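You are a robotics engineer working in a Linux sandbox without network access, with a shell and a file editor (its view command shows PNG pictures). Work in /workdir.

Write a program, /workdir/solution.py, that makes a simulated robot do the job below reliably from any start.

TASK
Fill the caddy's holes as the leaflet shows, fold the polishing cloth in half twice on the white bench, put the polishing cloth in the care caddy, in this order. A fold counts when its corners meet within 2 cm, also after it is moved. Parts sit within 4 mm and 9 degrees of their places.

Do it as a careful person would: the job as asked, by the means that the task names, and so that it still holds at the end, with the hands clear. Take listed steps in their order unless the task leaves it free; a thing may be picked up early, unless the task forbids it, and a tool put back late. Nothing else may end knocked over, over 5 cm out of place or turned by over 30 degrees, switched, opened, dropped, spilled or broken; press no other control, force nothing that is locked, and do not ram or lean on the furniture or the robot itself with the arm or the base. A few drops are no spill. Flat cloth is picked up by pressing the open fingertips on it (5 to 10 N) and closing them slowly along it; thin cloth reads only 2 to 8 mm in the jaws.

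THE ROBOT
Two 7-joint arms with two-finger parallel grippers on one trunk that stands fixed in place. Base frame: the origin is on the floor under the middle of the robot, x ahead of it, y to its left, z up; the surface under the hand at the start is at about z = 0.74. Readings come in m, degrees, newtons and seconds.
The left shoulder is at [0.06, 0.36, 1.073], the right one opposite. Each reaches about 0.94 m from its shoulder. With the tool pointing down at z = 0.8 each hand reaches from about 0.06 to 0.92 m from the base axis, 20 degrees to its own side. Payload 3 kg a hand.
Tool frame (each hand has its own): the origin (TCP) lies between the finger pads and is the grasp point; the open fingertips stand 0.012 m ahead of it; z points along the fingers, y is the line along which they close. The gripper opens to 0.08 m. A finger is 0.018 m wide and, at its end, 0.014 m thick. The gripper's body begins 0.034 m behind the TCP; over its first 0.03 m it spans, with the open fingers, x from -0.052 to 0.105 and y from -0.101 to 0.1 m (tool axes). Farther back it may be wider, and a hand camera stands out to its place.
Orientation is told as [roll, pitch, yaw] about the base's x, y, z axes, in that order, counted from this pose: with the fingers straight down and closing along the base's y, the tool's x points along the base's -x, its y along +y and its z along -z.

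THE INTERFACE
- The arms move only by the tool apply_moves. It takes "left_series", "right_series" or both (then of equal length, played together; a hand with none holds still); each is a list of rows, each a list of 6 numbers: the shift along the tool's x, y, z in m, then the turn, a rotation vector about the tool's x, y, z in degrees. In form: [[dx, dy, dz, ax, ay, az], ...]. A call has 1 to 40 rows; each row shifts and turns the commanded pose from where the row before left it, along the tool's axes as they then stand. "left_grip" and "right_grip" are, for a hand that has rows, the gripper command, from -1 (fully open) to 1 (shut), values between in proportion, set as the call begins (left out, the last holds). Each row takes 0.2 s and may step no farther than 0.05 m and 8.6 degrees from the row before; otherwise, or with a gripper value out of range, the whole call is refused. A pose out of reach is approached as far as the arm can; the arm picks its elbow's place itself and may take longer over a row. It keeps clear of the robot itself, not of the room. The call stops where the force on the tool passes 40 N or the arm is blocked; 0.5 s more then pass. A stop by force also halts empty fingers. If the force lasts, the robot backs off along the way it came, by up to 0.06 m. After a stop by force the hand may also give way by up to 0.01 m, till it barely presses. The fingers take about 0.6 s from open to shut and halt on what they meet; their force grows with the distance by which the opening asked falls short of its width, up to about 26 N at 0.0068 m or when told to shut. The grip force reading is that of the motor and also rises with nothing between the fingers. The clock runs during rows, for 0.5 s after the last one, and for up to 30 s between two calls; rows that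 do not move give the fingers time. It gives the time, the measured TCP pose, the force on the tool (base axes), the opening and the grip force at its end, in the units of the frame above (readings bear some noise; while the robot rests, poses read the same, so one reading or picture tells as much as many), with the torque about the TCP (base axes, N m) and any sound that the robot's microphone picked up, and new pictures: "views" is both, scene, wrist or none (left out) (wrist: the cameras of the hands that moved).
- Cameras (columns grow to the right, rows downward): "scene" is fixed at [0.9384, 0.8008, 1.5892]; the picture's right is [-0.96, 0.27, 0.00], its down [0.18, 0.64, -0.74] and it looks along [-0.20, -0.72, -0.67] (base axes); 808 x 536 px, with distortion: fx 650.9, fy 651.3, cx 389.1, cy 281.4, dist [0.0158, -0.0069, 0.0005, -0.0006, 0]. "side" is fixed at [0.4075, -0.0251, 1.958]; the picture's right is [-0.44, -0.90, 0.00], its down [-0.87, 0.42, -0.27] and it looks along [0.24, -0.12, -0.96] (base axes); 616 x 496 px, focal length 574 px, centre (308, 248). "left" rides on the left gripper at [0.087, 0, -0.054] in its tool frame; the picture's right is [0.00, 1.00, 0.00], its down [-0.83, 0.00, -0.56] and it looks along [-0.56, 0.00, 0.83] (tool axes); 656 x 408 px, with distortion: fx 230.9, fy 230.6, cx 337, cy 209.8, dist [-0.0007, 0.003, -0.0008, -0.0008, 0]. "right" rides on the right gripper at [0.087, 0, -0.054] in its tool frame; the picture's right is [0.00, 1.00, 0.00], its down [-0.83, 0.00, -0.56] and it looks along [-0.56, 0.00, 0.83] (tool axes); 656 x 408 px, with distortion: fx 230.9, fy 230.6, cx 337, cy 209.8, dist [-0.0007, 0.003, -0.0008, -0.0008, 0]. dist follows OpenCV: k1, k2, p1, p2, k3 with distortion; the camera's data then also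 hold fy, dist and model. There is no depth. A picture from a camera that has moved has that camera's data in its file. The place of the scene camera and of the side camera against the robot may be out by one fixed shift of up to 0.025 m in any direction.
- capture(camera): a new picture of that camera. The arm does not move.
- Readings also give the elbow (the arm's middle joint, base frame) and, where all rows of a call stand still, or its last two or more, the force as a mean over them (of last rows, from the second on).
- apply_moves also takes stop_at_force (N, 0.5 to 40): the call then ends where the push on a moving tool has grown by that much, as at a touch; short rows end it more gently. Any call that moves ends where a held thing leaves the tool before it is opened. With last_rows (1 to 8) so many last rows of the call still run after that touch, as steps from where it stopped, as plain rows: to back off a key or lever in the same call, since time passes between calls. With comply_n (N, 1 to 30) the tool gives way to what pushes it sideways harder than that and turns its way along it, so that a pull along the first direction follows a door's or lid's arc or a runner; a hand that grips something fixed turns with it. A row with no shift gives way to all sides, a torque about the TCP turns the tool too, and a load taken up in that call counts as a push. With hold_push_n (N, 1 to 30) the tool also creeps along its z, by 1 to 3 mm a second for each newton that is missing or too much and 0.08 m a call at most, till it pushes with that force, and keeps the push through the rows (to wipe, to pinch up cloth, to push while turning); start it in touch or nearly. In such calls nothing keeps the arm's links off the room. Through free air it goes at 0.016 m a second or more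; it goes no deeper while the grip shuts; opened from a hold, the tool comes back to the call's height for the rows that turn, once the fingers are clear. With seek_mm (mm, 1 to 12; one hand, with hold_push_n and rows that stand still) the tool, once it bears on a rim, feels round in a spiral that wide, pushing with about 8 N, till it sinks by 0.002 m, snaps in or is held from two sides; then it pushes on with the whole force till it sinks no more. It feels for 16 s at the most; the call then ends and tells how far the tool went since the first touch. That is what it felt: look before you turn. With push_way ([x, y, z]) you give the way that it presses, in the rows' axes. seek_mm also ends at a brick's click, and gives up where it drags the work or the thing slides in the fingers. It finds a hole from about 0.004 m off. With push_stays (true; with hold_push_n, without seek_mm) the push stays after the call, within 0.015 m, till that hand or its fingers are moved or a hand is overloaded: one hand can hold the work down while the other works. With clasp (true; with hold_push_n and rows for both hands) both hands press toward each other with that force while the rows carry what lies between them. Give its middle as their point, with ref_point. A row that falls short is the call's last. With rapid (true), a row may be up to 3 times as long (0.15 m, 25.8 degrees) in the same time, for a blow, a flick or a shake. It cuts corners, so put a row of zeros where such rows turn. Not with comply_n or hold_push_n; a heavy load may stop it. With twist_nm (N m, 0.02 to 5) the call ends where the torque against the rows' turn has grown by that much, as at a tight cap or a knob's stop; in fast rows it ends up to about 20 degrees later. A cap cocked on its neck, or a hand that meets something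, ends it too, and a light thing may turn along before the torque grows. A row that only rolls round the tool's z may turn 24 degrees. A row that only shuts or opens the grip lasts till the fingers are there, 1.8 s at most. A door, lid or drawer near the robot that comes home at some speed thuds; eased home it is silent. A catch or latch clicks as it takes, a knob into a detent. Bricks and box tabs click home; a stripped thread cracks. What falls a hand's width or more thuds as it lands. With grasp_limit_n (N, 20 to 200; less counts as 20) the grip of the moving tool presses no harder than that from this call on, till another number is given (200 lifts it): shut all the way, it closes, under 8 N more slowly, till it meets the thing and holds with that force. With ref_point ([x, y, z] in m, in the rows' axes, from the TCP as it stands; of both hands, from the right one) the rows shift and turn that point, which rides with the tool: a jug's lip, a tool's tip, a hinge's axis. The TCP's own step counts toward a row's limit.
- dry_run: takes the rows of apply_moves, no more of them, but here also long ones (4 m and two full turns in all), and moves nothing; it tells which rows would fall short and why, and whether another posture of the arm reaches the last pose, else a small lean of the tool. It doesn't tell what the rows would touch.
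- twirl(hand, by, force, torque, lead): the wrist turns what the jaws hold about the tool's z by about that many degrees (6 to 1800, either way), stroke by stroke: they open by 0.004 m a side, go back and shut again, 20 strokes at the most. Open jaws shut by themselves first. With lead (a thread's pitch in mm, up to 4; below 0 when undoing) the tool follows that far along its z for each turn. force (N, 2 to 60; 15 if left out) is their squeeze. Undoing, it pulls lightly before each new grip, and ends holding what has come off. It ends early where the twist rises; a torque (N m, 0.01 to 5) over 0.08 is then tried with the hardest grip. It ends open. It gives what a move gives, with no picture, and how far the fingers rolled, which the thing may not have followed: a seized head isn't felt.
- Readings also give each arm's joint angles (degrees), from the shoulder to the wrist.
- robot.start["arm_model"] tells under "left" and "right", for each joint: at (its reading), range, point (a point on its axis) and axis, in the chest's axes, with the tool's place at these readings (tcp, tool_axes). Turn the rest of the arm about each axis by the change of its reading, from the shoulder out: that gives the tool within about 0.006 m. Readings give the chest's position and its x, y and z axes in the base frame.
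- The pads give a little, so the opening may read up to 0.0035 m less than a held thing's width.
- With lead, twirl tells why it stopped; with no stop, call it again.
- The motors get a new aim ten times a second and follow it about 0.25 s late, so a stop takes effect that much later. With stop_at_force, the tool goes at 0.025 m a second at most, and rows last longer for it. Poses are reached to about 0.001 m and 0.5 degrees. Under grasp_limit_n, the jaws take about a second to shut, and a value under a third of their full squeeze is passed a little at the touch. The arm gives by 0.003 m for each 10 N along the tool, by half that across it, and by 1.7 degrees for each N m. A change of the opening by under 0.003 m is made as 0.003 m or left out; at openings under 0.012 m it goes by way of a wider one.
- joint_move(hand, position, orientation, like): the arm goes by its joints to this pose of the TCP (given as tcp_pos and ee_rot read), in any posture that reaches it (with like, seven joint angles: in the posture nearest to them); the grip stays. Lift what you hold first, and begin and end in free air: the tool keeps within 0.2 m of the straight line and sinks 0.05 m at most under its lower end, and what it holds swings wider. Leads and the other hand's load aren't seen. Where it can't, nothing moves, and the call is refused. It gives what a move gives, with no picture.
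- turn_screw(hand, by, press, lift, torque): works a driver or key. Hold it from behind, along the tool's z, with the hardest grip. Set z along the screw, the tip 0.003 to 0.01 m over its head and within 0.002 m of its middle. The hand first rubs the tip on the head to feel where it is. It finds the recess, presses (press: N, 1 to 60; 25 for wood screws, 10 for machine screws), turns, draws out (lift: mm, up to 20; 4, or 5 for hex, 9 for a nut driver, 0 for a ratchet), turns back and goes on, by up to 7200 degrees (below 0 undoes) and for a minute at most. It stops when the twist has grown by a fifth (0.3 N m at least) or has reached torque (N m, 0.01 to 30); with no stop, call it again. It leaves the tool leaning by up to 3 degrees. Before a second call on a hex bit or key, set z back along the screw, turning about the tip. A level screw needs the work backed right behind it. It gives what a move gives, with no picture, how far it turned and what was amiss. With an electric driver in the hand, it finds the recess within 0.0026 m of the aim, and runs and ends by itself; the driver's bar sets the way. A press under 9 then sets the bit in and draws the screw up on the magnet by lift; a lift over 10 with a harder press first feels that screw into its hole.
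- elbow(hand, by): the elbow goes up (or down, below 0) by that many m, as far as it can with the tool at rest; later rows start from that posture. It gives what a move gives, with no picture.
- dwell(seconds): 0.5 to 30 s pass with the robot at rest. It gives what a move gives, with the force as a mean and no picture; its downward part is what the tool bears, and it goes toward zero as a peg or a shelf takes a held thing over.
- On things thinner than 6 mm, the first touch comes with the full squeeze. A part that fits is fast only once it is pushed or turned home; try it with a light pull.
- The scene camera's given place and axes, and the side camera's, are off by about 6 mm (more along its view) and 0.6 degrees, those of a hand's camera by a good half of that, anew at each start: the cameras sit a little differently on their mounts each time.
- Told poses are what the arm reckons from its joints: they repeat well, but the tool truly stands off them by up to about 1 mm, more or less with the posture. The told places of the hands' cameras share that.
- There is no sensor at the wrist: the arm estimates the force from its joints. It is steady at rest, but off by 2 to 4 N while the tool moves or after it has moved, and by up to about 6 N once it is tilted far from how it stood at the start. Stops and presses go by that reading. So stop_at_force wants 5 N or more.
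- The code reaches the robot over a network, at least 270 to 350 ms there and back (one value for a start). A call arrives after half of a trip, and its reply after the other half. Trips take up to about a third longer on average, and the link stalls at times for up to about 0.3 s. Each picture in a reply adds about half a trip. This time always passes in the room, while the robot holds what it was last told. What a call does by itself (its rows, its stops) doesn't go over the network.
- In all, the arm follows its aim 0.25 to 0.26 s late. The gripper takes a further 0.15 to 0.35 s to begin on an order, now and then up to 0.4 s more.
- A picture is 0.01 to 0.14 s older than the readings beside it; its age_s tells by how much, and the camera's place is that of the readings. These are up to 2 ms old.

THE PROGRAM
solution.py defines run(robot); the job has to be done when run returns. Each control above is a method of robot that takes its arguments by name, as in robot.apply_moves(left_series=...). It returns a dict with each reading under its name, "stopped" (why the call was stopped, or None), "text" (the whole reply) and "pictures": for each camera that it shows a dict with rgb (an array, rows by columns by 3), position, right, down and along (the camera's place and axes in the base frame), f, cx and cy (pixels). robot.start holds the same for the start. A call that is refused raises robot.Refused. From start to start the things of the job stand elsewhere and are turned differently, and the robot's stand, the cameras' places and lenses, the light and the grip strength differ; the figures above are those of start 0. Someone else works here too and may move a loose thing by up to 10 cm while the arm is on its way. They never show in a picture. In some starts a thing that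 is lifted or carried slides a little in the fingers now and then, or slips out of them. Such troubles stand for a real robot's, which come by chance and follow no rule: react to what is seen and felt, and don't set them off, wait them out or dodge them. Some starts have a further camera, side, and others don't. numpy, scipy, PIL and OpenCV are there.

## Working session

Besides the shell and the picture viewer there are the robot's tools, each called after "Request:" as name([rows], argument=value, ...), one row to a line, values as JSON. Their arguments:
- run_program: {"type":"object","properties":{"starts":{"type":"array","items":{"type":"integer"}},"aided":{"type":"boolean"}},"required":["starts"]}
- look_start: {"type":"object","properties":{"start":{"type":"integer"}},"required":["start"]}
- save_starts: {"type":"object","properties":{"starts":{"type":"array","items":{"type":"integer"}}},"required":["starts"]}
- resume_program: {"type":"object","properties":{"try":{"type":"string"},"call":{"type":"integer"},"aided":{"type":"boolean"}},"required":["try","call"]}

Start 0 reads:
clock: 0.0
left_tcp_pos: [0.5084, 0.1786, 1.0845]
left_ee_rot: [0.0, 0.0, 0.0]
left_contact_force: [0.0, 0.0, 0.0]
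left_moment: [0.0, 0.0, 0.0]
left_grip_width: 0.08
left_grip_force: 0.1
left_joint angles: [15.9, -11.5, 5.8, 129.5, 1.3, 62.0, 21.0]
left_elbow: [0.0749, 0.3471, 1.399]
right_tcp_pos: [0.5753, -0.3654, 1.0671]
right_ee_rot: [0.0, 0.0, 0.0]
right_contact_force: [0.0, 0.0, 0.0]
right_moment: [0.0, 0.0, 0.0]
right_grip_width: 0.08
right_grip_force: 0.0
right_joint angles: [-1.0, -5.2, 0.4, 125.2, 0.0, 59.9, -0.6]
right_elbow: [0.114, -0.3599, 1.395]
chest position: [0.0001, -0.0, 1.0728]
chest axes: [[1.0, -0.0002, 0.0], [0.0002, 1.0, 0.0], [0.0, 0.0, 1.0]]
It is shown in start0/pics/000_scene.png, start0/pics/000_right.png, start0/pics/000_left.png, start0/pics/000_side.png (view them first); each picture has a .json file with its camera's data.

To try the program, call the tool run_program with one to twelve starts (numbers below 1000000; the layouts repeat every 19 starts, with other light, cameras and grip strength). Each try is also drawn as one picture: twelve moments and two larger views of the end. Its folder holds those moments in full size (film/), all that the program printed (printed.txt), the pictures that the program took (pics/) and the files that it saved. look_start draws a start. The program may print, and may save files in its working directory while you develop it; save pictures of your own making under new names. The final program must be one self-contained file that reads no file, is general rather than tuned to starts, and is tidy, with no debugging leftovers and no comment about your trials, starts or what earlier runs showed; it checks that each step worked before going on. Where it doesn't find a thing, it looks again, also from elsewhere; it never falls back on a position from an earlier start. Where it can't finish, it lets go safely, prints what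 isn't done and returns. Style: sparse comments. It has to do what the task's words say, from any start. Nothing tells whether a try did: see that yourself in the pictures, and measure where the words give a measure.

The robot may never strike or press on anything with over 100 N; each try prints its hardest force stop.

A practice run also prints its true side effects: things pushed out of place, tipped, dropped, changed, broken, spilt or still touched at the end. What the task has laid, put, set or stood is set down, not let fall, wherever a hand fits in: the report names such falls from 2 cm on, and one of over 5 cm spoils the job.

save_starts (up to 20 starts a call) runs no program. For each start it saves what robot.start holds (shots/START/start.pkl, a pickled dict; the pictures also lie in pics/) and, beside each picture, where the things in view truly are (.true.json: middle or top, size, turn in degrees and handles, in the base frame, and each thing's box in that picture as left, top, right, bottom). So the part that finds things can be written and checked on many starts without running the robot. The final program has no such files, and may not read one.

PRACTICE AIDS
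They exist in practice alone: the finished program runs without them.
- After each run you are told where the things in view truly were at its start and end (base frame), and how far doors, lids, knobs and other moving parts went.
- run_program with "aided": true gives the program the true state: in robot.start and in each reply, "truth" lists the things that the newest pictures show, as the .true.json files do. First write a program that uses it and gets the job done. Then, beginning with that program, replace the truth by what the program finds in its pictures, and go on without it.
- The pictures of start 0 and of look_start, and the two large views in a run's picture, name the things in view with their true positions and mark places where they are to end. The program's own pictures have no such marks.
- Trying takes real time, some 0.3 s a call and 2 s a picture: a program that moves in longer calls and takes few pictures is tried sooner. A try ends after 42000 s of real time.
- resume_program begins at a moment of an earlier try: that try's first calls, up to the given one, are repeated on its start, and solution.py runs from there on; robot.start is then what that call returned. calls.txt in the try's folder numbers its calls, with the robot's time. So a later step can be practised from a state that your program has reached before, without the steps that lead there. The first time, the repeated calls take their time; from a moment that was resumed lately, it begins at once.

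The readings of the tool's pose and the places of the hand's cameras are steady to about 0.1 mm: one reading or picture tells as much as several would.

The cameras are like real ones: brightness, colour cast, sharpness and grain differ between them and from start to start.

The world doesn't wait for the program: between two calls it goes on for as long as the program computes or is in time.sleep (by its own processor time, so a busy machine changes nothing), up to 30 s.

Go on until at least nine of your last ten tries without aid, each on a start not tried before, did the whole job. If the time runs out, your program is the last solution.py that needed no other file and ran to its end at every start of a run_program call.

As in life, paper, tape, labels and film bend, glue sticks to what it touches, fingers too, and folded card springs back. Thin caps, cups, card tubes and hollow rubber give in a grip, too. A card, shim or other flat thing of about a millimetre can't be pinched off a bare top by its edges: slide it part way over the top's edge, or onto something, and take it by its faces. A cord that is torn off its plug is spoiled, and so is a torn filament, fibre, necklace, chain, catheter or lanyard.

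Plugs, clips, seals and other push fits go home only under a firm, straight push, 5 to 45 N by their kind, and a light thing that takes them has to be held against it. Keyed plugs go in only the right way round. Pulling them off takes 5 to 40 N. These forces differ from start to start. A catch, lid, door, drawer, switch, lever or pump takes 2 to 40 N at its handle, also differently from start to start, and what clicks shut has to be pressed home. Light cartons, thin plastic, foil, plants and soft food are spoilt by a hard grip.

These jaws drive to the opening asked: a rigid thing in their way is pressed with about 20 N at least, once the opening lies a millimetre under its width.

```bash
cd /workdir; ls -laR . | head -50; for f in start0/pics/*.json; do echo $f; cat $f; echo; done; nproc; free -g; python3 -V
```

```text
.:
total 16
drwxr-xr-x  4 agent agent 4096 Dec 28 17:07 .
drwxr-xr-x 22 root  root  4096 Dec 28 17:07 ..
drwxr-xr-x  2 agent agent 4096 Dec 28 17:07 pics
drwxr-xr-x  3 agent agent 4096 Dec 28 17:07 start0

./pics:
total 8
drwxr-xr-x 2 agent agent 4096 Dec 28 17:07 .
drwxr-xr-x 4 agent agent 4096 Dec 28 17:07 ..

./start0:
total 12
drwxr-xr-x 3 agent agent 4096 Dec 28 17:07 .
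drwxr-xr-x 4 agent agent 4096 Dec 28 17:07 ..
drwxr-xr-x 2 agent agent 4096 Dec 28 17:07 pics

./start0/pics:
total 1864
drwxr-xr-x 2 agent agent   4096 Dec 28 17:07 .
drwxr-xr-x 3 agent agent   4096 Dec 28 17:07 ..
-rw-r--r-- 1 agent agent    274 Jan  1  1970 000_left.json
-rw-r--r-- 1 agent agent 382880 Jan  1  1970 000_left.png
-rw-r--r-- 1 agent agent    272 Jan  1  1970 000_right.json
-rw-r--r-- 1 agent agent 392722 Jan  1  1970 000_right.png
-rw-r--r-- 1 agent agent    275 Jan  1  1970 000_scene.json
-rw-r--r-- 1 agent agent 661258 Jan  1  1970 000_scene.png
-rw-r--r-- 1 agent agent    199 Jan  1  1970 000_side.json
-rw-r--r-- 1 agent agent 440048 Jan  1  1970 000_side.png
start0/pics/000_left.json
{"position": [0.4229, 0.1786, 1.1381], "right": [-0.0006, 1.0, 0.0002], "down": [0.8271, 0.0004, 0.5621], "along": [0.5621, 0.0005, -0.8271], "f": 230.9, "cx": 337.0, "cy": 209.8, "fy": 230.6, "dist": [-0.0007, 0.003, -0.0008, -0.0008, 0], "model": "radial", "age_s": 0.024}
start0/pics/000_right.json
{"position": [0.4886, -0.3652, 1.1202], "right": [-0.0008, 1.0, 0.0], "down": [0.8266, 0.0006, 0.5628], "along": [0.5628, 0.0005, -0.8266], "f": 230.9, "cx": 337.0, "cy": 209.8, "fy": 230.6, "dist": [-0.0007, 0.003, -0.0008, -0.0008, 0], "model": "radial", "age_s": 0.024}
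start0/pics/000_scene.json
{"position": [0.9384, 0.8008, 1.5892], "right": [-0.9639, 0.2662, 0.0], "down": [0.1779, 0.6441, -0.744], "along": [-0.198, -0.7171, -0.6682], "f": 650.9, "cx": 389.1, "cy": 281.4, "fy": 651.3, "dist": [0.0158, -0.0069, 0.0005, -0.0006, 0], "model": "radial", "age_s": 0.025}
start0/pics/000_side.json
{"position": [0.4075, -0.0251, 1.958], "right": [-0.4394, -0.8983, 0.0], "down": [-0.8656, 0.4235, -0.2671], "along": [0.2399, -0.1174, -0.9637], "f": 573.8, "cx": 308.0, "cy": 248.0, "age_s": 0.042}
2
               total        used        free      shared  buff/cache   available
Mem:               3           0           3           0           0           3
Swap:              0           0           0
Python 3.13.15
```

View /workdir/start0/pics/000_scene.png

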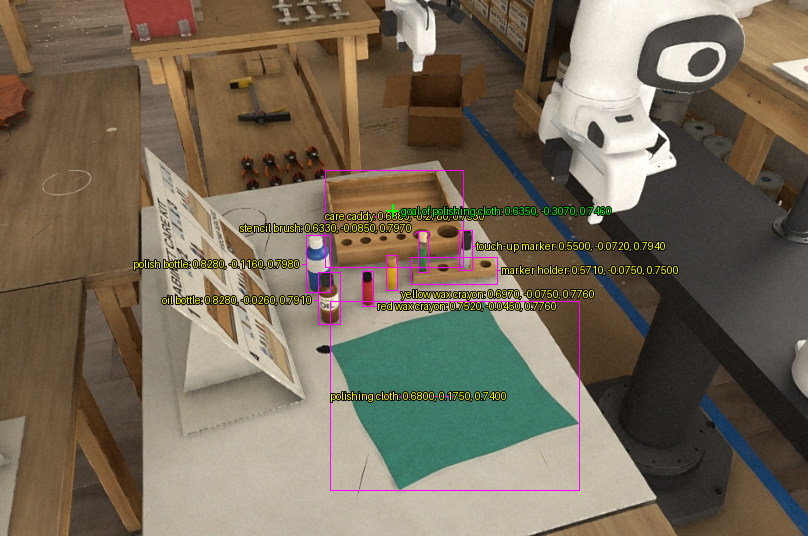

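View /workdir/start0/pics/000_side.png

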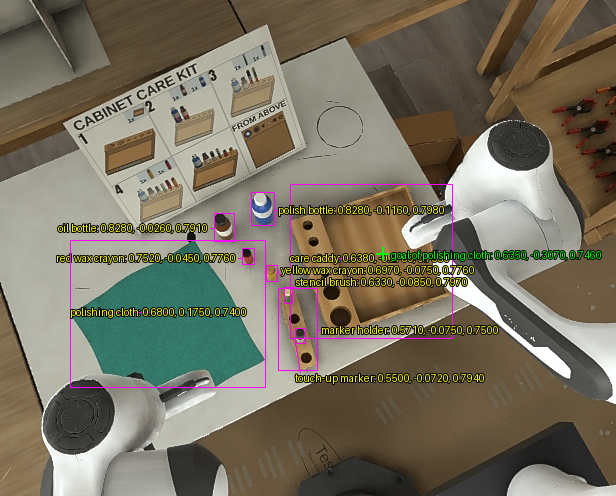

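View /workdir/start0/pics/000_left.png

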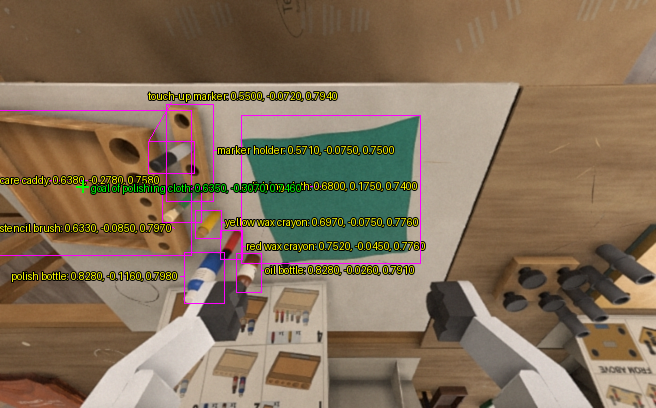

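View /workdir/start0/pics/000_right.png

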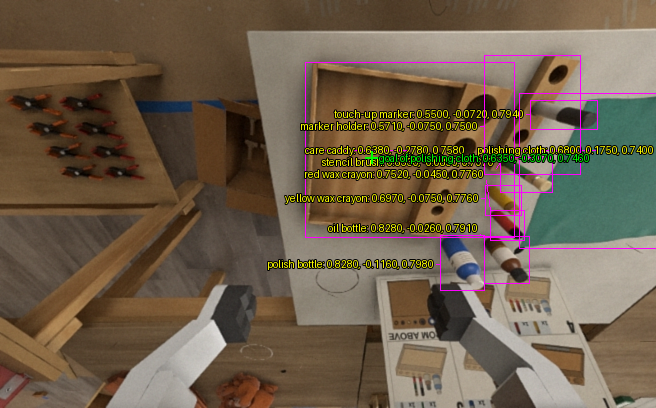

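Request:
save_starts(starts=[0,1,2,3,4,5,6,7,8,9,10,11,12,13,14,15,16,17,18])

```text
shots/0: start.pkl, pics/000_scene.true.json, pics/000_right.true.json, pics/000_left.true.json, pics/000_side.true.json
shots/1: start.pkl, pics/000_scene.true.json, pics/000_right.true.json, pics/000_left.true.json, pics/000_side.true.json
shots/2: start.pkl, pics/000_scene.true.json, pics/000_right.true.json, pics/000_left.true.json, pics/000_side.true.json
shots/3: start.pkl, pics/000_scene.true.json, pics/000_right.true.json, pics/000_left.true.json, pics/000_side.true.json
shots/4: start.pkl, pics/000_scene.true.json, pics/000_right.true.json, pics/000_left.true.json, pics/000_side.true.json
shots/5: start.pkl, pics/000_scene.true.json, pics/000_right.true.json, pics/000_left.true.json, pics/000_side.true.json
shots/6: start.pkl, pics/000_scene.true.json, pics/000_right.true.json, pics/000_left.true.json, pics/000_side.true.json
shots/7: start.pkl, pics/000_scene.true.json, pics/000_right.true.json, pics/000_left.true.json, pics/000_side.true.json
shots/8: start.pkl, pics/000_scene.true.json, pics/000_right.true.json, pics/000_left.true.json, pics/000_side.true.json
shots/9: start.pkl, pics/000_scene.true.json, pics/000_right.true.json, pics/000_left.true.json, pics/000_side.true.json
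shots/10: start.pkl, pics/000_scene.true.json, pics/000_right.true.json, pics/000_left.true.json, pics/000_side.true.json
shots/11: start.pkl, pics/000_scene.true.json, pics/000_right.true.json, pics/000_left.true.json, pics/000_side.true.json
shots/12: start.pkl, pics/000_scene.true.json, pics/000_right.true.json, pics/000_left.true.json, pics/000_side.true.json
shots/13: start.pkl, pics/000_scene.true.json, pics/000_right.true.json, pics/000_left.true.json, pics/000_side.true.json
shots/14: start.pkl, pics/000_scene.true.json, pics/000_right.true.json, pics/000_left.true.json, pics/000_side.true.json
shots/15: start.pkl, pics/000_scene.true.json, pics/000_right.true.json, pics/000_left.true.json, pics/000_side.true.json
shots/16: start.pkl, pics/000_scene.true.json, pics/000_right.true.json, pics/000_left.true.json, pics/000_side.true.json
shots/17: start.pkl, pics/000_scene.true.json, pics/000_right.true.json, pics/000_left.true.json, pics/000_side.true.json
shots/18: start.pkl, pics/000_scene.true.json, pics/000_right.true.json, pics/000_left.true.json, pics/000_side.true.json
```

```bash
cd /workdir; ls -R shots/0; cat shots/0/pics/000_scene.true.json; python3 -c "
import pickle
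s=pickle.load(open('shots/0/start.pkl','rb'))
for k,v in s.items():
    if k=='pictures':
        for c,p in v.items(): print(c,{a:(b if a!='rgb' else b.shape) for a,b in p.items()})
    else: print(k,v)
"; pip list 2>/dev/null
```

```text
shots/0:
pics
start.pkl

shots/0/pics:
000_left.json
000_left.png
000_left.true.json
000_right.json
000_right.png
000_right.true.json
000_scene.json
000_scene.png
000_scene.true.json
000_side.json
000_side.png
000_side.true.json
{"time_s": 0.0, "things": [{"name": "care caddy", "centre": [0.638, -0.278, 0.758], "size": [0.26, 0.27, 0.036], "yaw": -7.0, "tilt": 0, "foot_top_z": [0.74, 0.776], "box": [325, 170, 463, 267]}, {"name": "polish bottle", "centre": [0.828, -0.116, 0.798], "size": [0.042, 0.042, 0.117], "yaw": 39.0, "tilt": 0, "foot_top_z": [0.74, 0.857], "box": [306, 235, 330, 292]}, {"name": "oil bottle", "centre": [0.828, -0.026, 0.791], "size": [0.034, 0.034, 0.102], "yaw": 158.0, "tilt": 0, "foot_top_z": [0.74, 0.842], "box": [318, 272, 340, 324]}, {"name": "yellow wax crayon", "centre": [0.697, -0.075, 0.776], "size": [0.02, 0.02, 0.072], "yaw": 56.0, "tilt": 0, "foot_top_z": [0.74, 0.812], "box": [386, 255, 397, 290]}, {"name": "touch-up marker", "centre": [0.55, -0.072, 0.794], "size": [0.019, 0.019, 0.096], "yaw": -99.0, "tilt": 0, "foot_top_z": [0.746, 0.842], "box": [459, 230, 472, 270]}, {"name": "red wax crayon", "centre": [0.752, -0.045, 0.776], "size": [0.02, 0.02, 0.072], "yaw": -83.0, "tilt": 0, "foot_top_z": [0.74, 0.812], "box": [362, 271, 373, 306]}, {"name": "stencil brush", "centre": [0.633, -0.085, 0.797], "size": [0.016, 0.016, 0.102], "yaw": -99.0, "tilt": 0, "foot_top_z": [0.746, 0.848], "box": [418, 231, 428, 272]}, {"name": "polishing cloth", "centre": [0.68, 0.175, 0.74], "corners": [[0.845, 0.044,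 0.741], [0.807, 0.343, 0.741], [0.505, 0.311, 0.741], [0.543, 0.012, 0.741]], "top_z": 0.743, "own_corners": [[0.505, 0.311, 0.741], [0.543, 0.012, 0.741], [0.845, 0.044, 0.741], [0.807, 0.343, 0.741]], "lies_open": 1.0, "box": [330, 301, 579, 490]}, {"name": "white bench", "top": [0.81, -0.015, 0.74], "size": [0.9, 0.66], "yaw": -90.0}, {"name": "care caddy", "top": [0.635, -0.307, 0.746], "size": [0.248, 0.199], "yaw": -7.0}, {"name": "marker holder", "centre": [0.571, -0.075, 0.75], "size": [0.036, 0.164, 0.02], "yaw": -99.0, "tilt": 0, "foot_top_z": [0.74, 0.76], "box": [411, 257, 497, 284]}]}stopped None
text clock: 0.0
left_tcp_pos: [0.5084, 0.1786, 1.0845]
left_ee_rot: [0.0, 0.0, 0.0]
left_contact_force: [0.0, 0.0, 0.0]
left_moment: [0.0, 0.0, 0.0]
left_grip_width: 0.08
left_grip_force: 0.1
left_joint angles: [15.9, -11.5, 5.8, 129.5, 1.3, 62.0, 21.0]
left_elbow: [0.0749, 0.3471, 1.399]
right_tcp_pos: [0.5753, -0.3654, 1.0671]
right_ee_rot: [0.0, 0.0, 0.0]
right_contact_force: [0.0, 0.0, 0.0]
right_moment: [0.0, 0.0, 0.0]
right_grip_width: 0.08
right_grip_force: 0.0
right_joint angles: [-1.0, -5.2, 0.4, 125.2, 0.0, 59.9, -0.6]
right_elbow: [0.114, -0.3599, 1.395]
chest position: [0.0001, -0.0, 1.0728]
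chest axes: [[1.0, -0.0002, 0.0], [0.0002, 1.0, 0.0], [0.0, 0.0, 1.0]]
clock 0.0
left_tcp_pos [0.5084, 0.1786, 1.0845]
left_ee_rot [0.0, 0.0, 0.0]
left_contact_force [0.0, 0.0, 0.0]
left_moment [0.0, 0.0, 0.0]
left_grip_width 0.08
left_grip_force 0.1
left_joint angles [15.9, -11.5, 5.8, 129.5, 1.3, 62.0, 21.0]
left_elbow [0.0749, 0.3471, 1.399]
right_tcp_pos [0.5753, -0.3654, 1.0671]
right_ee_rot [0.0, 0.0, 0.0]
right_contact_force [0.0, 0.0, 0.0]
right_moment [0.0, 0.0, 0.0]
right_grip_width 0.08
right_grip_force 0.0
right_joint angles [-1.0, -5.2, 0.4, 125.2, 0.0, 59.9, -0.6]
right_elbow [0.114, -0.3599, 1.395]
chest position [0.0001, -0.0, 1.0728]
chest axes [[1.0, -0.0002, 0.0], [0.0002, 1.0, 0.0], [0.0, 0.0, 1.0]]
scene {'position': array([0.9384, 0.8008, 1.5892]), 'right': array([-0.9639,  0.2662,  0.    ]), 'down': array([ 0.1779,  0.6441, -0.744 ]), 'along': array([-0.198 , -0.7171, -0.6682]), 'f': 650.9, 'cx': 389.1, 'cy': 281.4, 'fy': 651.3, 'dist': array([ 0.0158, -0.0069,  0.0005, -0.0006,  0.    ]), 'model': 'radial', 'age_s': 0.025, 'rgb': (536, 808, 3)}
right {'position': array([ 0.4886, -0.3652,  1.1202]), 'right': array([-8.e-04,  1.e+00,  0.e+00]), 'down': array([8.266e-01, 6.000e-04, 5.628e-01]), 'along': array([ 5.628e-01,  5.000e-04, -8.266e-01]), 'f': 230.9, 'cx': 337.0, 'cy': 209.8, 'fy': 230.6, 'dist': array([-0.0007,  0.003 , -0.0008, -0.0008,  0.    ]), 'model': 'radial', 'age_s': 0.024, 'rgb': (408, 656, 3)}
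left {'position': array([0.4229, 0.1786, 1.1381]), 'right': array([-6.e-04,  1.e+00,  2.e-04]), 'down': array([8.271e-01, 4.000e-04, 5.621e-01]), 'along': array([ 5.621e-01,  5.000e-04, -8.271e-01]), 'f': 230.9, 'cx': 337.0, 'cy': 209.8, 'fy': 230.6, 'dist': array([-0.0007,  0.003 , -0.0008, -0.0008,  0.    ]), 'model': 'radial', 'age_s': 0.024, 'rgb': (408, 656, 3)}
side {'position': array([ 0.4075, -0.0251,  1.958 ]), 'right': array([-0.4394, -0.8983,  0.    ]), 'down': array([-0.8656,  0.4235, -0.2671]), 'along': array([ 0.2399, -0.1174, -0.9637]), 'f': 573.8, 'cx': 308.0, 'cy': 248.0, 'age_s': 0.042, 'rgb': (496, 616, 3)}
arm_model {'left': {'at': [15.93, -11.5, 5.78, 129.47, 1.3, 62.0, 20.98], 'range': [[-164.0, 164.0], [-99.0, 99.0], [-164.0, 164.0], [6.0, 174.0], [-164.0, 164.0], [-33.0, 179.0], [-209.0, 119.0]], 'point': [[0.06, 0.36, 0.0], [0.06, 0.36, 0.0], [-0.0006, 0.3773, 0.3097], [0.0745, 0.3472, 0.326], [0.4265, 0.2102, 0.2184], [0.4265, 0.2102, 0.2184], [0.5086, 0.1787, 0.1114]], 'axis': [[0.0, 0.0, -1.0], [0.2745, 0.9616, 0.0], [0.1917, -0.0547, -0.9799], [0.3681, 0.9296, 0.0201], [-0.8242, 0.3162, 0.4699], [0.3582, 0.9336, 0.0], [0.0004, -0.0002, 1.0]], 'slides': [False, False, False, False, False, False, False], 'tcp': [0.5085, 0.1787, 0.0114], 'tool_axes': [[-1.0, 0.0001, 0.0004], [0.0001, 1.0, 0.0002], [-0.0004, 0.0002, -1.0]]}, 'right': {'at': [-0.96, -5.16, 0.36, 125.24, 0.03, 59.91, -0.61], 'range': [[-164.0, 164.0], [-99.0, 99.0], [-164.0, 164.0], [6.0, 174.0], [-164.0, 164.0], [-33.0, 179.0], [-209.0, 119.0]], 'point': [[0.06, -0.36, 0.0], [0.06, -0.36, 0.0], [0.0316, -0.3595, 0.3147], [0.1137, -0.3604, 0.3221], [0.4873, -0.3643, 0.2011], [0.4873, -0.3643, 0.2011], [0.5753, -0.3653, 0.0941]], 'axis': [[0.0, 0.0, 1.0], [0.0167, 0.9999, 0.0], [-0.09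, 0.0015, 0.9959], [0.0104, 0.9999, -0.0006], [0.8653, -0.0093, -0.5012], [0.0107, 0.9999, -0.0001], [0.0001, -0.0001, -1.0]], 'slides': [False, False, False, False, False, False, False], 'tcp': [0.5753, -0.3653, -0.0059], 'tool_axes': [[-1.0, 0.0, -0.0001], [0.0, 1.0, -0.0001], [0.0001, -0.0001, -1.0]]}}
```

```bash
cd /workdir; mkdir -p dev v; cat > dev/ov.py <<'E'
import pickle,json,numpy as np,cv2
for i in range(19):
    s=pickle.load(open(f'shots/{i}/start.pkl','rb'))
    print('==',i,list(s['pictures']),s['left_tcp_pos'],s['right_tcp_pos'],s['left_ee_rot'],s['chest position'],{c:(p['rgb'].shape[:2],p['f'],np.round(p['position'],2).tolist()) for c,p in s['pictures'].items() if c!='right'})
    seen={}
    for c in s['pictures']:
        for t in json.load(open(f'shots/{i}/pics/000_{c}.true.json'))['things']:
            seen[t['name']+('T' if 'top' in t else '')]=t
    for n,t in sorted(seen.items()):
        print('   ',n,t.get('centre',t.get('top')),t.get('size',''),t.get('yaw',''),t.get('corners','') )
E
python3 dev/ov.py > v/ov.txt; head -c 29000 v/ov.txt
```

```text
== 0 ['scene', 'right', 'left', 'side'] [0.5084, 0.1786, 1.0845] [0.5753, -0.3654, 1.0671] [0.0, 0.0, 0.0] [0.0001, -0.0, 1.0728] {'scene': ((536, 808), 650.9, [0.94, 0.8, 1.59]), 'left': ((408, 656), 230.9, [0.42, 0.18, 1.14]), 'side': ((496, 616), 573.8, [0.41, -0.03, 1.96])}
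    care caddy [0.638, -0.278, 0.758] [0.26, 0.27, 0.036] -7.0 
    care caddyT [0.635, -0.307, 0.746] [0.248, 0.199] -7.0 
    marker holder [0.571, -0.075, 0.75] [0.036, 0.164, 0.02] -99.0 
    oil bottle [0.828, -0.026, 0.791] [0.034, 0.034, 0.102] 158.0 
    polish bottle [0.828, -0.116, 0.798] [0.042, 0.042, 0.117] 39.0 
    polishing cloth [0.68, 0.175, 0.74]   [[0.845, 0.044, 0.741], [0.807, 0.343, 0.741], [0.505, 0.311, 0.741], [0.543, 0.012, 0.741]]
    red wax crayon [0.752, -0.045, 0.776] [0.02, 0.02, 0.072] -83.0 
    stencil brush [0.633, -0.085, 0.797] [0.016, 0.016, 0.102] -99.0 
    touch-up marker [0.55, -0.072, 0.794] [0.019, 0.019, 0.096] -99.0 
    white benchT [0.81, -0.015, 0.74] [0.9, 0.66] -90.0 
    yellow wax crayon [0.697, -0.075, 0.776] [0.02, 0.02, 0.072] 56.0 
== 1 ['scene', 'right', 'left', 'side'] [0.6561, 0.1995, 1.0449] [0.53, -0.2704, 1.0121] [0.0, 0.0, 0.0] [-0.0001, -0.0, 1.0731] {'scene': ((536, 808), 493.5, [0.98, -0.74, 1.59]), 'left': ((408, 656), 230.9, [0.57, 0.2, 1.1]), 'side': ((496, 616), 681.4, [0.36, 0.18, 1.88])}
    care caddy [0.578, -0.296, 0.758] [0.26, 0.27, 0.036] -93.0 
    care caddyT [0.548, -0.294, 0.746] [0.248, 0.199] -93.0 
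    care kit leaflet [0.934, -0.02, 0.873] [0.42, 0.193, 0.265] -94.0 
    marker holder [0.604, -0.096, 0.75] [0.036, 0.164, 0.02] -78.0 
    oil bottle [0.773, -0.066, 0.791] [0.034, 0.034, 0.102] -161.0 
    polish bottle [0.764, -0.227, 0.798] [0.042, 0.042, 0.117] 81.0 
    polishing cloth [0.609, 0.206, 0.74]   [[0.769, 0.342, 0.741], [0.468, 0.377, 0.741], [0.439, 0.076, 0.741], [0.741, 0.042, 0.741]]
    red wax crayon [0.666, -0.023, 0.776] [0.02, 0.02, 0.072] 59.0 
    stencil brush [0.666, -0.082, 0.797] [0.016, 0.016, 0.102] -78.0 
    touch-up marker [0.584, -0.1, 0.794] [0.019, 0.019, 0.096] -78.0 
    white benchT [0.71, -0.015, 0.74] [0.9, 0.66] -90.0 
    yellow wax crayon [0.415, -0.097, 0.776] [0.02, 0.02, 0.072] 7.0 
== 2 ['scene', 'right', 'left', 'side'] [0.5579, 0.1563, 1.088] [0.5138, -0.2483, 0.9872] [0.0, 0.0, 0.0] [-0.0, 0.0001, 1.0732] {'scene': ((536, 808), 741.5, [1.27, 0.56, 2.03]), 'left': ((408, 656), 230.9, [0.47, 0.16, 1.14]), 'side': ((496, 616), 681.4, [0.26, 1.03, 1.77])}
    care caddy [0.567, -0.26, 0.758] [0.26, 0.27, 0.036] -89.0 
    care caddyT [0.537, -0.26, 0.746] [0.248, 0.199] -89.0 
    care kit leaflet [0.903, 0.027, 0.873] [0.42, 0.193, 0.265] -94.0 
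    marker holder [0.502, -0.064, 0.75] [0.036, 0.164, 0.02] -85.0 
    oil bottle [0.769, -0.23, 0.791] [0.034, 0.034, 0.102] -113.0 
    polish bottle [0.743, -0.12, 0.798] [0.042, 0.042, 0.117] 4.0 
    polishing cloth [0.579, 0.198, 0.74]   [[0.732, 0.343, 0.741], [0.429, 0.361, 0.741], [0.417, 0.059, 0.741], [0.72, 0.041, 0.741]]
    red wax crayon [0.474, -0.003, 0.776] [0.02, 0.02, 0.072] -168.0 
    stencil brush [0.565, -0.058, 0.797] [0.016, 0.016, 0.102] -85.0 
    touch-up marker [0.481, -0.066, 0.794] [0.019, 0.019, 0.096] -85.0 
    white benchT [0.71, -0.015, 0.74] [0.9, 0.66] -90.0 
    yellow wax crayon [0.679, -0.069, 0.776] [0.02, 0.02, 0.072] 134.0 
== 3 ['scene', 'right', 'left', 'side'] [0.659, 0.2253, 1.0691] [0.4929, -0.2838, 1.0903] [0.0, 0.1, -0.1] [-0.0001, -0.0002, 1.073] {'scene': ((536, 808), 741.5, [0.25, -1.05, 1.65]), 'left': ((408, 656), 230.9, [0.57, 0.22, 1.12]), 'side': ((496, 616), 588.7, [0.52, -0.18, 1.92])}
    care caddy [0.673, -0.27, 0.758] [0.26, 0.27, 0.036] -90.0 
    care caddyT [0.643, -0.27, 0.746] [0.248, 0.199] -90.0 
    care kit leaflet [0.954, -0.003, 0.873] [0.42, 0.193, 0.265] -91.0 
    marker holder [0.59, -0.059, 0.75] [0.036, 0.164, 0.02] -78.0 
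    oil bottle [0.805, -0.095, 0.791] [0.034, 0.034, 0.102] 52.0 
    polish bottle [0.735, -0.087, 0.798] [0.042, 0.042, 0.117] 60.0 
    polishing cloth [0.628, 0.252, 0.74]   [[0.786, 0.391, 0.741], [0.484, 0.421, 0.741], [0.461, 0.12, 0.741], [0.763, 0.09, 0.741]]
    red wax crayon [0.45, 0.027, 0.776] [0.02, 0.02, 0.072] -152.0 
    stencil brush [0.652, -0.046, 0.797] [0.016, 0.016, 0.102] -78.0 
    touch-up marker [0.569, -0.063, 0.794] [0.019, 0.019, 0.096] -78.0 
    white benchT [0.76, 0.035, 0.74] [0.9, 0.66] -90.0 
    yellow wax crayon [0.765, 0.022, 0.776] [0.02, 0.02, 0.072] -28.0 
== 4 ['scene', 'right', 'left', 'side'] [0.4821, 0.055, 0.9938] [0.4589, -0.3659, 1.0706] [0.0, 0.0, 0.0] [0.0, -0.0001, 1.0729] {'scene': ((536, 808), 672.7, [0.36, -0.94, 1.44]), 'left': ((408, 656), 230.9, [0.4, 0.06, 1.05]), 'side': ((496, 616), 432.3, [0.89, -0.36, 1.93])}
    care caddy [0.667, -0.408, 0.758] [0.26, 0.27, 0.036] -79.0 
    care caddyT [0.638, -0.414, 0.746] [0.248, 0.199] -79.0 
    marker holder [0.608, -0.198, 0.75] [0.036, 0.164, 0.02] -100.0 
    oil bottle [0.729, -0.186, 0.791] [0.034, 0.034, 0.102] -92.0 
    polish bottle [0.798, -0.17, 0.798] [0.042, 0.042, 0.117] 131.0 
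    polishing cloth [0.68, 0.073, 0.74]   [[0.833, 0.217, 0.741], [0.531, 0.237, 0.741], [0.517, -0.065, 0.741], [0.82, -0.084, 0.741]]
    red wax crayon [0.573, -0.129, 0.776] [0.02, 0.02, 0.072] -161.0 
    stencil brush [0.67, -0.209, 0.797] [0.016, 0.016, 0.102] -100.0 
    touch-up marker [0.587, -0.194, 0.794] [0.019, 0.019, 0.096] -100.0 
    white benchT [0.81, -0.115, 0.74] [0.9, 0.66] -90.0 
    yellow wax crayon [0.49, -0.123, 0.776] [0.02, 0.02, 0.072] 145.0 
== 5 ['scene', 'right', 'left', 'side'] [0.6014, 0.1245, 1.0447] [0.5893, -0.2706, 1.0785] [0.0, -0.1, 0.0] [0.0002, -0.0, 1.073] {'scene': ((536, 808), 741.5, [-0.06, -1.34, 1.88]), 'left': ((408, 656), 230.9, [0.52, 0.12, 1.1]), 'side': ((496, 616), 580.3, [1.1, 0.02, 1.91])}
    care caddy [0.618, -0.277, 0.758] [0.26, 0.27, 0.036] -90.0 
    care caddyT [0.588, -0.277, 0.746] [0.248, 0.199] -90.0 
    marker holder [0.57, -0.067, 0.75] [0.036, 0.164, 0.02] -104.0 
    oil bottle [0.808, -0.174, 0.791] [0.034, 0.034, 0.102] 85.0 
    polish bottle [0.761, -0.083, 0.798] [0.042, 0.042, 0.117] 133.0 
    polishing cloth [0.676, 0.149, 0.74]   [[0.832, 0.007, 0.741], [0.814, 0.309, 0.741], [0.51, 0.296, 0.741], [0.529, -0.006, 0.741]]
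    red wax crayon [0.674, 0.016, 0.777] [0.02, 0.02, 0.072] 117.0 
    stencil brush [0.632, -0.082, 0.797] [0.016, 0.016, 0.102] -104.0 
    touch-up marker [0.55, -0.062, 0.794] [0.019, 0.019, 0.096] -104.0 
    white benchT [0.81, -0.015, 0.74] [0.9, 0.66] -90.0 
    yellow wax crayon [0.691, -0.034, 0.776] [0.02, 0.02, 0.072] 66.0 
== 6 ['scene', 'right', 'left', 'side'] [0.5973, 0.1104, 1.0057] [0.4962, -0.3219, 1.0185] [0.0, 0.0, 0.0] [0.0002, 0.0001, 1.0731] {'scene': ((536, 808), 673.3, [1.31, 0.47, 1.54]), 'left': ((408, 656), 230.9, [0.51, 0.11, 1.06]), 'side': ((496, 616), 555.8, [0.36, 0.16, 1.9])}
    care caddy [0.621, -0.385, 0.758] [0.26, 0.27, 0.036] -177.0 
    care caddyT [0.62, -0.356, 0.746] [0.248, 0.199] -177.0 
    marker holder [0.516, -0.171, 0.75] [0.036, 0.164, 0.02] -100.0 
    oil bottle [0.779, -0.141, 0.791] [0.034, 0.034, 0.102] 28.0 
    polish bottle [0.683, -0.169, 0.798] [0.042, 0.042, 0.117] 58.0 
    polishing cloth [0.634, 0.094, 0.74]   [[0.789, -0.049, 0.741], [0.773, 0.252, 0.741], [0.47, 0.243, 0.741], [0.485, -0.059, 0.741]]
    red wax crayon [0.795, -0.281, 0.776] [0.02, 0.02, 0.072] 128.0 
    stencil brush [0.578, -0.182, 0.797] [0.016, 0.016, 0.102] -100.0 
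    touch-up marker [0.495, -0.168, 0.794] [0.019, 0.019, 0.096] -100.0 
    white benchT [0.76, -0.115, 0.74] [0.9, 0.66] -90.0 
    yellow wax crayon [0.446, -0.258, 0.776] [0.02, 0.02, 0.072] -115.0 
== 7 ['scene', 'right', 'left', 'side'] [0.5818, 0.158, 1.0748] [0.5002, -0.2951, 0.9962] [0.0, 0.0, -0.1] [-0.0001, 0.0, 1.073] {'scene': ((536, 808), 720.6, [1.15, 0.45, 1.74]), 'left': ((408, 656), 230.9, [0.5, 0.16, 1.13]), 'side': ((496, 616), 602.1, [0.44, -0.26, 1.91])}
    care caddy [0.661, -0.372, 0.758] [0.26, 0.27, 0.036] 84.0 
    care caddyT [0.69, -0.375, 0.746] [0.248, 0.199] 84.0 
    marker holder [0.599, -0.16, 0.75] [0.036, 0.164, 0.02] -96.0 
    oil bottle [0.804, -0.138, 0.791] [0.034, 0.034, 0.102] 165.0 
    polish bottle [0.88, -0.255, 0.798] [0.042, 0.042, 0.117] 144.0 
    polishing cloth [0.691, 0.116, 0.74]   [[0.859, -0.012, 0.741], [0.814, 0.287, 0.741], [0.513, 0.248, 0.741], [0.558, -0.05, 0.741]]
    red wax crayon [0.504, -0.078, 0.776] [0.02, 0.02, 0.072] 168.0 
    stencil brush [0.662, -0.166, 0.797] [0.016, 0.016, 0.102] -96.0 
    touch-up marker [0.578, -0.158, 0.794] [0.019, 0.019, 0.096] -96.0 
    white benchT [0.81, -0.065, 0.74] [0.9, 0.66] -90.0 
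    yellow wax crayon [0.605, -0.071, 0.776] [0.02, 0.02, 0.072] -74.0 
== 8 ['scene', 'right', 'left', 'side'] [0.5372, 0.3042, 1.0913] [0.6334, -0.1856, 1.0171] [0.0, 0.0, 0.0] [-0.0001, -0.0, 1.0731] {'scene': ((536, 808), 741.5, [-0.01, 0.99, 1.7]), 'left': ((408, 656), 230.9, [0.45, 0.3, 1.14]), 'side': ((496, 616), 608.0, [0.8, 0.24, 1.94])}
    care caddy [0.611, -0.185, 0.758] [0.26, 0.27, 0.036] -104.0 
    care caddyT [0.582, -0.178, 0.746] [0.248, 0.199] -104.0 
    marker holder [0.587, 0.013, 0.75] [0.036, 0.164, 0.02] -86.0 
    oil bottle [0.702, 0.076, 0.791] [0.034, 0.034, 0.102] -169.0 
    polish bottle [0.784, 0.058, 0.798] [0.042, 0.042, 0.117] -114.0 
    polishing cloth [0.645, 0.283, 0.74]   [[0.796, 0.136, 0.741], [0.788, 0.438, 0.741], [0.485, 0.436, 0.741], [0.492, 0.134, 0.741]]
    red wax crayon [0.518, 0.066, 0.776] [0.02, 0.02, 0.072] 115.0 
    stencil brush [0.649, 0.017, 0.797] [0.016, 0.016, 0.102] -86.0 
    touch-up marker [0.566, 0.012, 0.794] [0.019, 0.019, 0.096] -86.0 
    white benchT [0.76, 0.085, 0.74] [0.9, 0.66] -90.0 
    yellow wax crayon [0.445, 0.161, 0.776] [0.02, 0.02, 0.072] 165.0 
== 9 ['scene', 'right', 'left', 'side'] [0.6443, 0.1525, 1.0564] [0.4565, -0.3444, 1.0508] [0.0, 0.0, 0.0] [0.0001, -0.0001, 1.0732] {'scene': ((536, 808), 570.3, [0.16, 0.71, 1.45]), 'left': ((408, 656), 230.9, [0.56, 0.15, 1.11]), 'side': ((496, 616), 584.1, [0.36, -0.06, 1.96])}
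    care caddy [0.601, -0.373, 0.758] [0.26, 0.27, 0.036] 4.0 
    care caddyT [0.603, -0.403, 0.746] [0.248, 0.199] 4.0 
    marker holder [0.543, -0.117, 0.75] [0.036, 0.164, 0.02] -106.0 
    oil bottle [0.8, -0.24, 0.791] [0.034, 0.034, 0.102] -90.0 
    polish bottle [0.801, -0.081, 0.798] [0.042, 0.042, 0.117] -130.0 
    polishing cloth [0.628, 0.166, 0.74]   [[0.794, 0.036, 0.741], [0.753, 0.336, 0.741], [0.452, 0.301, 0.741], [0.493, 0.001, 0.741]]
    red wax crayon [0.666, -0.097, 0.776] [0.02, 0.02, 0.072] 88.0 
    stencil brush [0.604, -0.134, 0.797] [0.016, 0.016, 0.102] -106.0 
    touch-up marker [0.523, -0.111, 0.794] [0.019, 0.019, 0.096] -106.0 
    white benchT [0.76, -0.065, 0.74] [0.9, 0.66] -90.0 
    yellow wax crayon [0.447, -0.034, 0.776] [0.02, 0.02, 0.072] -164.0 
== 10 ['scene', 'right', 'left', 'side'] [0.6697, 0.1454, 1.0238] [0.4761, -0.3293, 1.0878] [0.0, 0.0, 0.0] [0.0001, -0.0002, 1.073] {'scene': ((536, 808), 661.9, [0.22, -0.84, 1.53]), 'left': ((408, 656), 230.9, [0.58, 0.15, 1.08]), 'side': ((496, 616), 515.7, [0.22, 0.06, 1.9])}
    care caddy [0.532, -0.333, 0.758] [0.26, 0.27, 0.036] -84.0 
    care caddyT [0.503, -0.337, 0.746] [0.248, 0.199] -84.0 
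    marker holder [0.464, -0.124, 0.75] [0.036, 0.164, 0.02] -108.0 
    oil bottle [0.597, -0.123, 0.791] [0.034, 0.034, 0.102] 7.0 
    polish bottle [0.748, -0.244, 0.798] [0.042, 0.042, 0.117] -166.0 
    polishing cloth [0.576, 0.099, 0.74]   [[0.732, -0.043, 0.741], [0.713, 0.259, 0.741], [0.41, 0.246, 0.741], [0.429, -0.056, 0.741]]
    red wax crayon [0.745, -0.127, 0.776] [0.02, 0.02, 0.072] -141.0 
    stencil brush [0.524, -0.144, 0.797] [0.016, 0.016, 0.102] -108.0 
    touch-up marker [0.444, -0.118, 0.794] [0.019, 0.019, 0.096] -108.0 
    white benchT [0.71, -0.065, 0.74] [0.9, 0.66] -90.0 
    yellow wax crayon [0.667, -0.088, 0.776] [0.02, 0.02, 0.072] -113.0 
== 11 ['scene', 'right', 'left', 'side'] [0.6266, 0.1648, 1.0462] [0.5844, -0.2825, 1.0517] [0.0, 0.0, 0.0] [0.0001, -0.0001, 1.0728] {'scene': ((536, 808), 728.1, [0.03, -0.7, 1.48]), 'left': ((408, 656), 230.9, [0.54, 0.16, 1.1]), 'side': ((496, 616), 629.4, [0.74, -0.18, 1.96])}
    care caddy [0.601, -0.304, 0.758] [0.26, 0.27, 0.036] 61.0 
    care caddyT [0.627, -0.318, 0.746] [0.248, 0.199] 61.0 
    care kit leaflet [0.918, -0.076, 0.873] [0.42, 0.193, 0.265] -90.0 
    marker holder [0.468, -0.072, 0.75] [0.036, 0.164, 0.02] -91.0 
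    oil bottle [0.759, -0.04, 0.791] [0.034, 0.034, 0.102] 121.0 
    polish bottle [0.65, -0.037, 0.798] [0.042, 0.042, 0.117] 97.0 
    polishing cloth [0.576, 0.149, 0.74]   [[0.732, 0.007, 0.741], [0.714, 0.309, 0.741], [0.41, 0.296, 0.741], [0.429, -0.006, 0.741]]
    red wax crayon [0.592, -0.094, 0.776] [0.02, 0.02, 0.072] -167.0 
    stencil brush [0.531, -0.073, 0.797] [0.016, 0.016, 0.102] -91.0 
    touch-up marker [0.447, -0.072, 0.794] [0.019, 0.019, 0.096] -91.0 
    white benchT [0.71, -0.015, 0.74] [0.9, 0.66] -90.0 
    yellow wax crayon [0.749, 0.025, 0.776] [0.02, 0.02, 0.072] -169.0 
== 12 ['scene', 'right', 'left', 'side'] [0.5791, 0.1131, 0.9992] [0.5109, -0.3339, 1.0115] [0.0, 0.0, 0.1] [0.0001, -0.0001, 1.0728] {'scene': ((536, 808), 654.6, [1.29, -0.03, 1.7]), 'left': ((408, 656), 230.9, [0.49, 0.11, 1.05]), 'side': ((496, 616), 511.4, [0.22, 0.08, 1.89])}
    care caddy [0.47, -0.315, 0.758] [0.26, 0.27, 0.036] -92.0 
    care caddyT [0.441, -0.314, 0.746] [0.248, 0.199] -92.0 
    care kit leaflet [0.86, -0.177, 0.873] [0.42, 0.193, 0.265] -80.0 
    marker holder [0.459, -0.137, 0.75] [0.036, 0.164, 0.02] -86.0 
    oil bottle [0.596, -0.125, 0.791] [0.034, 0.034, 0.102] -52.0 
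    polish bottle [0.659, -0.123, 0.798] [0.042, 0.042, 0.117] 7.0 
    polishing cloth [0.502, 0.105, 0.74]   [[0.648, -0.047, 0.741], [0.65, 0.255, 0.741], [0.347, 0.263, 0.741], [0.344, -0.039, 0.741]]
    red wax crayon [0.39, -0.075, 0.776] [0.02, 0.02, 0.072] -10.0 
    stencil brush [0.522, -0.133, 0.797] [0.016, 0.016, 0.102] -86.0 
    touch-up marker [0.438, -0.139, 0.794] [0.019, 0.019, 0.096] -86.0 
    white benchT [0.66, -0.065, 0.74] [0.9, 0.66] -90.0 
    yellow wax crayon [0.331, -0.103, 0.776] [0.02, 0.02, 0.072] 123.0 
== 13 ['scene', 'right', 'left', 'side'] [0.6433, 0.1744, 1.033] [0.5198, -0.2624, 1.044] [0.0, 0.0, 0.0] [-0.0001, -0.0, 1.0731] {'scene': ((536, 808), 666.0, [0.76, -0.86, 1.46]), 'left': ((408, 656), 230.9, [0.56, 0.18, 1.09]), 'side': ((496, 616), 576.9, [0.44, -0.07, 1.91])}
    care caddy [0.63, -0.242, 0.758] [0.26, 0.27, 0.036] -93.0 
    care caddyT [0.601, -0.24, 0.746] [0.248, 0.199] -93.0 
    marker holder [0.64, -0.039, 0.75] [0.036, 0.164, 0.02] -99.0 
    oil bottle [0.858, -0.123, 0.791] [0.034, 0.034, 0.102] -174.0 
    polish bottle [0.787, -0.046, 0.798] [0.042, 0.042, 0.117] -41.0 
    polishing cloth [0.669, 0.25, 0.74]   [[0.84, 0.372, 0.741], [0.543, 0.432, 0.741], [0.489, 0.135, 0.741], [0.787, 0.075, 0.741]]
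    red wax crayon [0.511, -0.042, 0.776] [0.02, 0.02, 0.072] 3.0 
    stencil brush [0.702, -0.049, 0.797] [0.016, 0.016, 0.102] -99.0 
    touch-up marker [0.619, -0.036, 0.794] [0.019, 0.019, 0.096] -99.0 
    white benchT [0.81, 0.035, 0.74] [0.9, 0.66] -90.0 
    yellow wax crayon [0.681, 0.02, 0.776] [0.02, 0.02, 0.072] -178.0 
== 14 ['scene', 'right', 'left', 'side'] [0.5787, 0.2034, 1.0578] [0.5266, -0.2463, 1.0759] [0.0, 0.1, 0.0] [-0.0, 0.0, 1.0729] {'scene': ((536, 808), 716.8, [1.17, 0.51, 1.73]), 'left': ((408, 656), 230.9, [0.49, 0.2, 1.11]), 'side': ((496, 616), 592.4, [0.39, -0.02, 1.93])}
    care caddy [0.636, -0.255, 0.758] [0.26, 0.27, 0.036] -95.0 
    care caddyT [0.607, -0.252, 0.746] [0.248, 0.199] -95.0 
    marker holder [0.567, -0.066, 0.75] [0.036, 0.164, 0.02] -80.0 
    oil bottle [0.699, -0.065, 0.791] [0.034, 0.034, 0.102] -149.0 
    polish bottle [0.824, -0.193, 0.798] [0.042, 0.042, 0.117] -179.0 
    polishing cloth [0.676, 0.149, 0.74]   [[0.832, 0.007, 0.741], [0.814, 0.309, 0.741], [0.51, 0.296, 0.741], [0.529, -0.006, 0.741]]
    red wax crayon [0.841, -0.065, 0.776] [0.02, 0.02, 0.072] 27.0 
    stencil brush [0.629, -0.055, 0.797] [0.016, 0.016, 0.102] -80.0 
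    touch-up marker [0.546, -0.07, 0.794] [0.019, 0.019, 0.096] -80.0 
    white benchT [0.81, -0.015, 0.74] [0.9, 0.66] -90.0 
    yellow wax crayon [0.592, 0.023, 0.777] [0.02, 0.02, 0.072] 25.0 
== 15 ['scene', 'right', 'left', 'side'] [0.5094, 0.2453, 1.0406] [0.527, -0.2324, 1.0274] [0.0, 0.0, -0.1] [-0.0002, -0.0001, 1.073] {'scene': ((536, 808), 741.5, [1.16, 0.79, 2.0]), 'left': ((408, 656), 230.9, [0.42, 0.25, 1.09]), 'side': ((496, 616), 681.4, [-0.05, 1.2, 1.37])}
    care caddy [0.543, -0.198, 0.758] [0.26, 0.27, 0.036] -91.0 
    care caddyT [0.513, -0.197, 0.746] [0.248, 0.199] -91.0 
    marker holder [0.573, -0.022, 0.75] [0.036, 0.164, 0.02] -94.0 
    oil bottle [0.698, 0.069, 0.791] [0.034, 0.034, 0.102] -158.0 
    polish bottle [0.727, -0.121, 0.798] [0.042, 0.042, 0.117] 41.0 
    polishing cloth [0.576, 0.249, 0.74]   [[0.732, 0.107, 0.741], [0.713, 0.409, 0.741], [0.41, 0.396, 0.741], [0.429, 0.094, 0.741]]
    red wax crayon [0.462, 0.052, 0.776] [0.02, 0.02, 0.072] 54.0 
    stencil brush [0.636, -0.026, 0.797] [0.016, 0.016, 0.102] -94.0 
    touch-up marker [0.552, -0.02, 0.794] [0.019, 0.019, 0.096] -94.0 
    white benchT [0.71, 0.085, 0.74] [0.9, 0.66] -90.0 
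    yellow wax crayon [0.565, 0.069, 0.776] [0.02, 0.02, 0.072] 110.0 
== 16 ['scene', 'right', 'left', 'side'] [0.4746, 0.2502, 1.0821] [0.533, -0.1745, 1.0368] [0.0, 0.0, -0.1] [-0.0, -0.0001, 1.0732] {'scene': ((536, 808), 541.6, [0.46, 0.86, 1.58]), 'left': ((408, 656), 230.9, [0.39, 0.25, 1.14]), 'side': ((496, 616), 681.4, [0.32, 0.17, 2.25])}
    care caddy [0.69, -0.203, 0.758] [0.26, 0.27, 0.036] 99.0 
    care caddyT [0.719, -0.199, 0.746] [0.248, 0.199] 99.0 
    marker holder [0.621, 0.022, 0.75] [0.036, 0.164, 0.02] -75.0 
    oil bottle [0.88, 0.03, 0.791] [0.034, 0.034, 0.102] -42.0 
    polish bottle [0.804, 0.055, 0.798] [0.042, 0.042, 0.117] 53.0 
    polishing cloth [0.726, 0.249, 0.74]   [[0.882, 0.107, 0.741], [0.864, 0.409, 0.741], [0.56, 0.396, 0.741], [0.579, 0.094, 0.741]]
    red wax crayon [0.738, 0.076, 0.776] [0.02, 0.02, 0.072] 124.0 
    stencil brush [0.682, 0.038, 0.797] [0.016, 0.016, 0.102] -75.0 
    touch-up marker [0.6, 0.017, 0.794] [0.019, 0.019, 0.096] -75.0 
    white benchT [0.86, 0.085, 0.74] [0.9, 0.66] -90.0 
    yellow wax crayon [0.777, -0.018, 0.776] [0.02, 0.02, 0.072] 133.0 
== 17 ['scene', 'right', 'left', 'side'] [0.5617, 0.2079, 1.0393] [0.5775, -0.246, 1.0855] [0.0, 0.0, 0.0] [-0.0001, -0.0001, 1.073] {'scene': ((536, 808), 573.2, [0.24, 0.86, 1.41]), 'left': ((408, 656), 230.9, [0.47, 0.21, 1.09]), 'side': ((496, 616), 681.4, [0.19, -0.22, 2.21])}
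    care caddy [0.549, -0.25, 0.758] [0.26, 0.27, 0.036] -171.0 
    care caddyT [0.544, -0.221, 0.746] [0.248, 0.199] -171.0 
    care kit leaflet [0.911, 0.058, 0.873] [0.42, 0.193, 0.265] -92.0 
    marker holder [0.539, 0.017, 0.75] [0.036, 0.164, 0.02] -93.0 
    oil bottle [0.726, 0.022, 0.791] [0.034, 0.034, 0.102] -164.0 
    polish bottle [0.754, -0.079, 0.798] [0.042, 0.042, 0.117] 81.0 
    polishing cloth [0.577, 0.24, 0.74]   [[0.726, 0.091, 0.741], [0.722, 0.392, 0.741], [0.419, 0.395, 0.741], [0.422, 0.093, 0.741]]
    red wax crayon [0.658, -0.06, 0.776] [0.02, 0.02, 0.072] 20.0 
    stencil brush [0.602, 0.013, 0.797] [0.016, 0.016, 0.102] -93.0 
    touch-up marker [0.518, 0.018, 0.794] [0.019, 0.019, 0.096] -93.0 
    white benchT [0.71, 0.035, 0.74] [0.9, 0.66] -90.0 
    yellow wax crayon [0.4, -0.05, 0.776] [0.02, 0.02, 0.072] -149.0 
== 18 ['scene', 'right', 'left', 'side'] [0.5406, 0.1126, 1.0523] [0.5104, -0.3527, 0.9841] [0.0, 0.0, 0.0] [-0.0002, -0.0001, 1.0729] {'scene': ((536, 808), 654.5, [0.2, 0.61, 1.42]), 'left': ((408, 656), 230.9, [0.45, 0.11, 1.11]), 'side': ((496, 616), 482.1, [0.8, -0.02, 1.97])}
    care caddy [0.737, -0.353, 0.758] [0.26, 0.27, 0.036] -176.0 
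    care caddyT [0.734, -0.324, 0.746] [0.248, 0.199] -176.0 
    marker holder [0.644, -0.159, 0.75] [0.036, 0.164, 0.02] -91.0 
    oil bottle [0.794, -0.152, 0.791] [0.034, 0.034, 0.102] 64.0 
    polish bottle [0.884, -0.129, 0.798] [0.042, 0.042, 0.117] 94.0 
    polishing cloth [0.751, 0.087, 0.74]   [[0.91, -0.051, 0.741], [0.885, 0.25, 0.741], [0.582, 0.23, 0.741], [0.607, -0.071, 0.741]]
    red wax crayon [0.591, -0.109, 0.776] [0.02, 0.02, 0.072] 43.0 
    stencil brush [0.707, -0.161, 0.797] [0.016, 0.016, 0.102] -91.0 
    touch-up marker [0.623, -0.159, 0.794] [0.019, 0.019, 0.096] -91.0 
    white benchT [0.86, -0.115, 0.74] [0.9, 0.66] -90.0 
    yellow wax crayon [0.565, -0.243, 0.776] [0.02, 0.02, 0.072] -90.0 
```

```bash
cd /workdir; cat > dev/mont.py <<'E'
import pickle,json,numpy as np,cv2,sys
def tile(ims,cols,w,h):
    rows=(len(ims)+cols-1)//cols
    o=np.zeros((rows*h,cols*w,3),np.uint8)
    for k,im in enumerate(ims):
        s=min(w/im.shape[1],h/im.shape[0])
        r=cv2.resize(im,None,fx=s,fy=s,interpolation=cv2.INTER_AREA if s<1 else cv2.INTER_CUBIC)[:h,:w]
        o[k//cols*h:k//cols*h+r.shape[0],k%cols*w:k%cols*w+r.shape[1]]=r
    return o
if __name__=='__main__':
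  for part,(a,b) in enumerate([(1,7),(7,13),(13,19)]):
    ims=[]
    for i in range(a,b):
        s=pickle.load(open(f'shots/{i}/start.pkl','rb'))
        im=s['pictures']['scene']['rgb'][...,::-1].copy()
        cv2.putText(im,str(i),(10,30),0,1,(0,0,255),2)
        ims.append(im)
    cv2.imwrite(f'v/scene{part}.png',tile(ims,3,660,450))
E
python3 dev/mont.py
```

```text
(no output)
```

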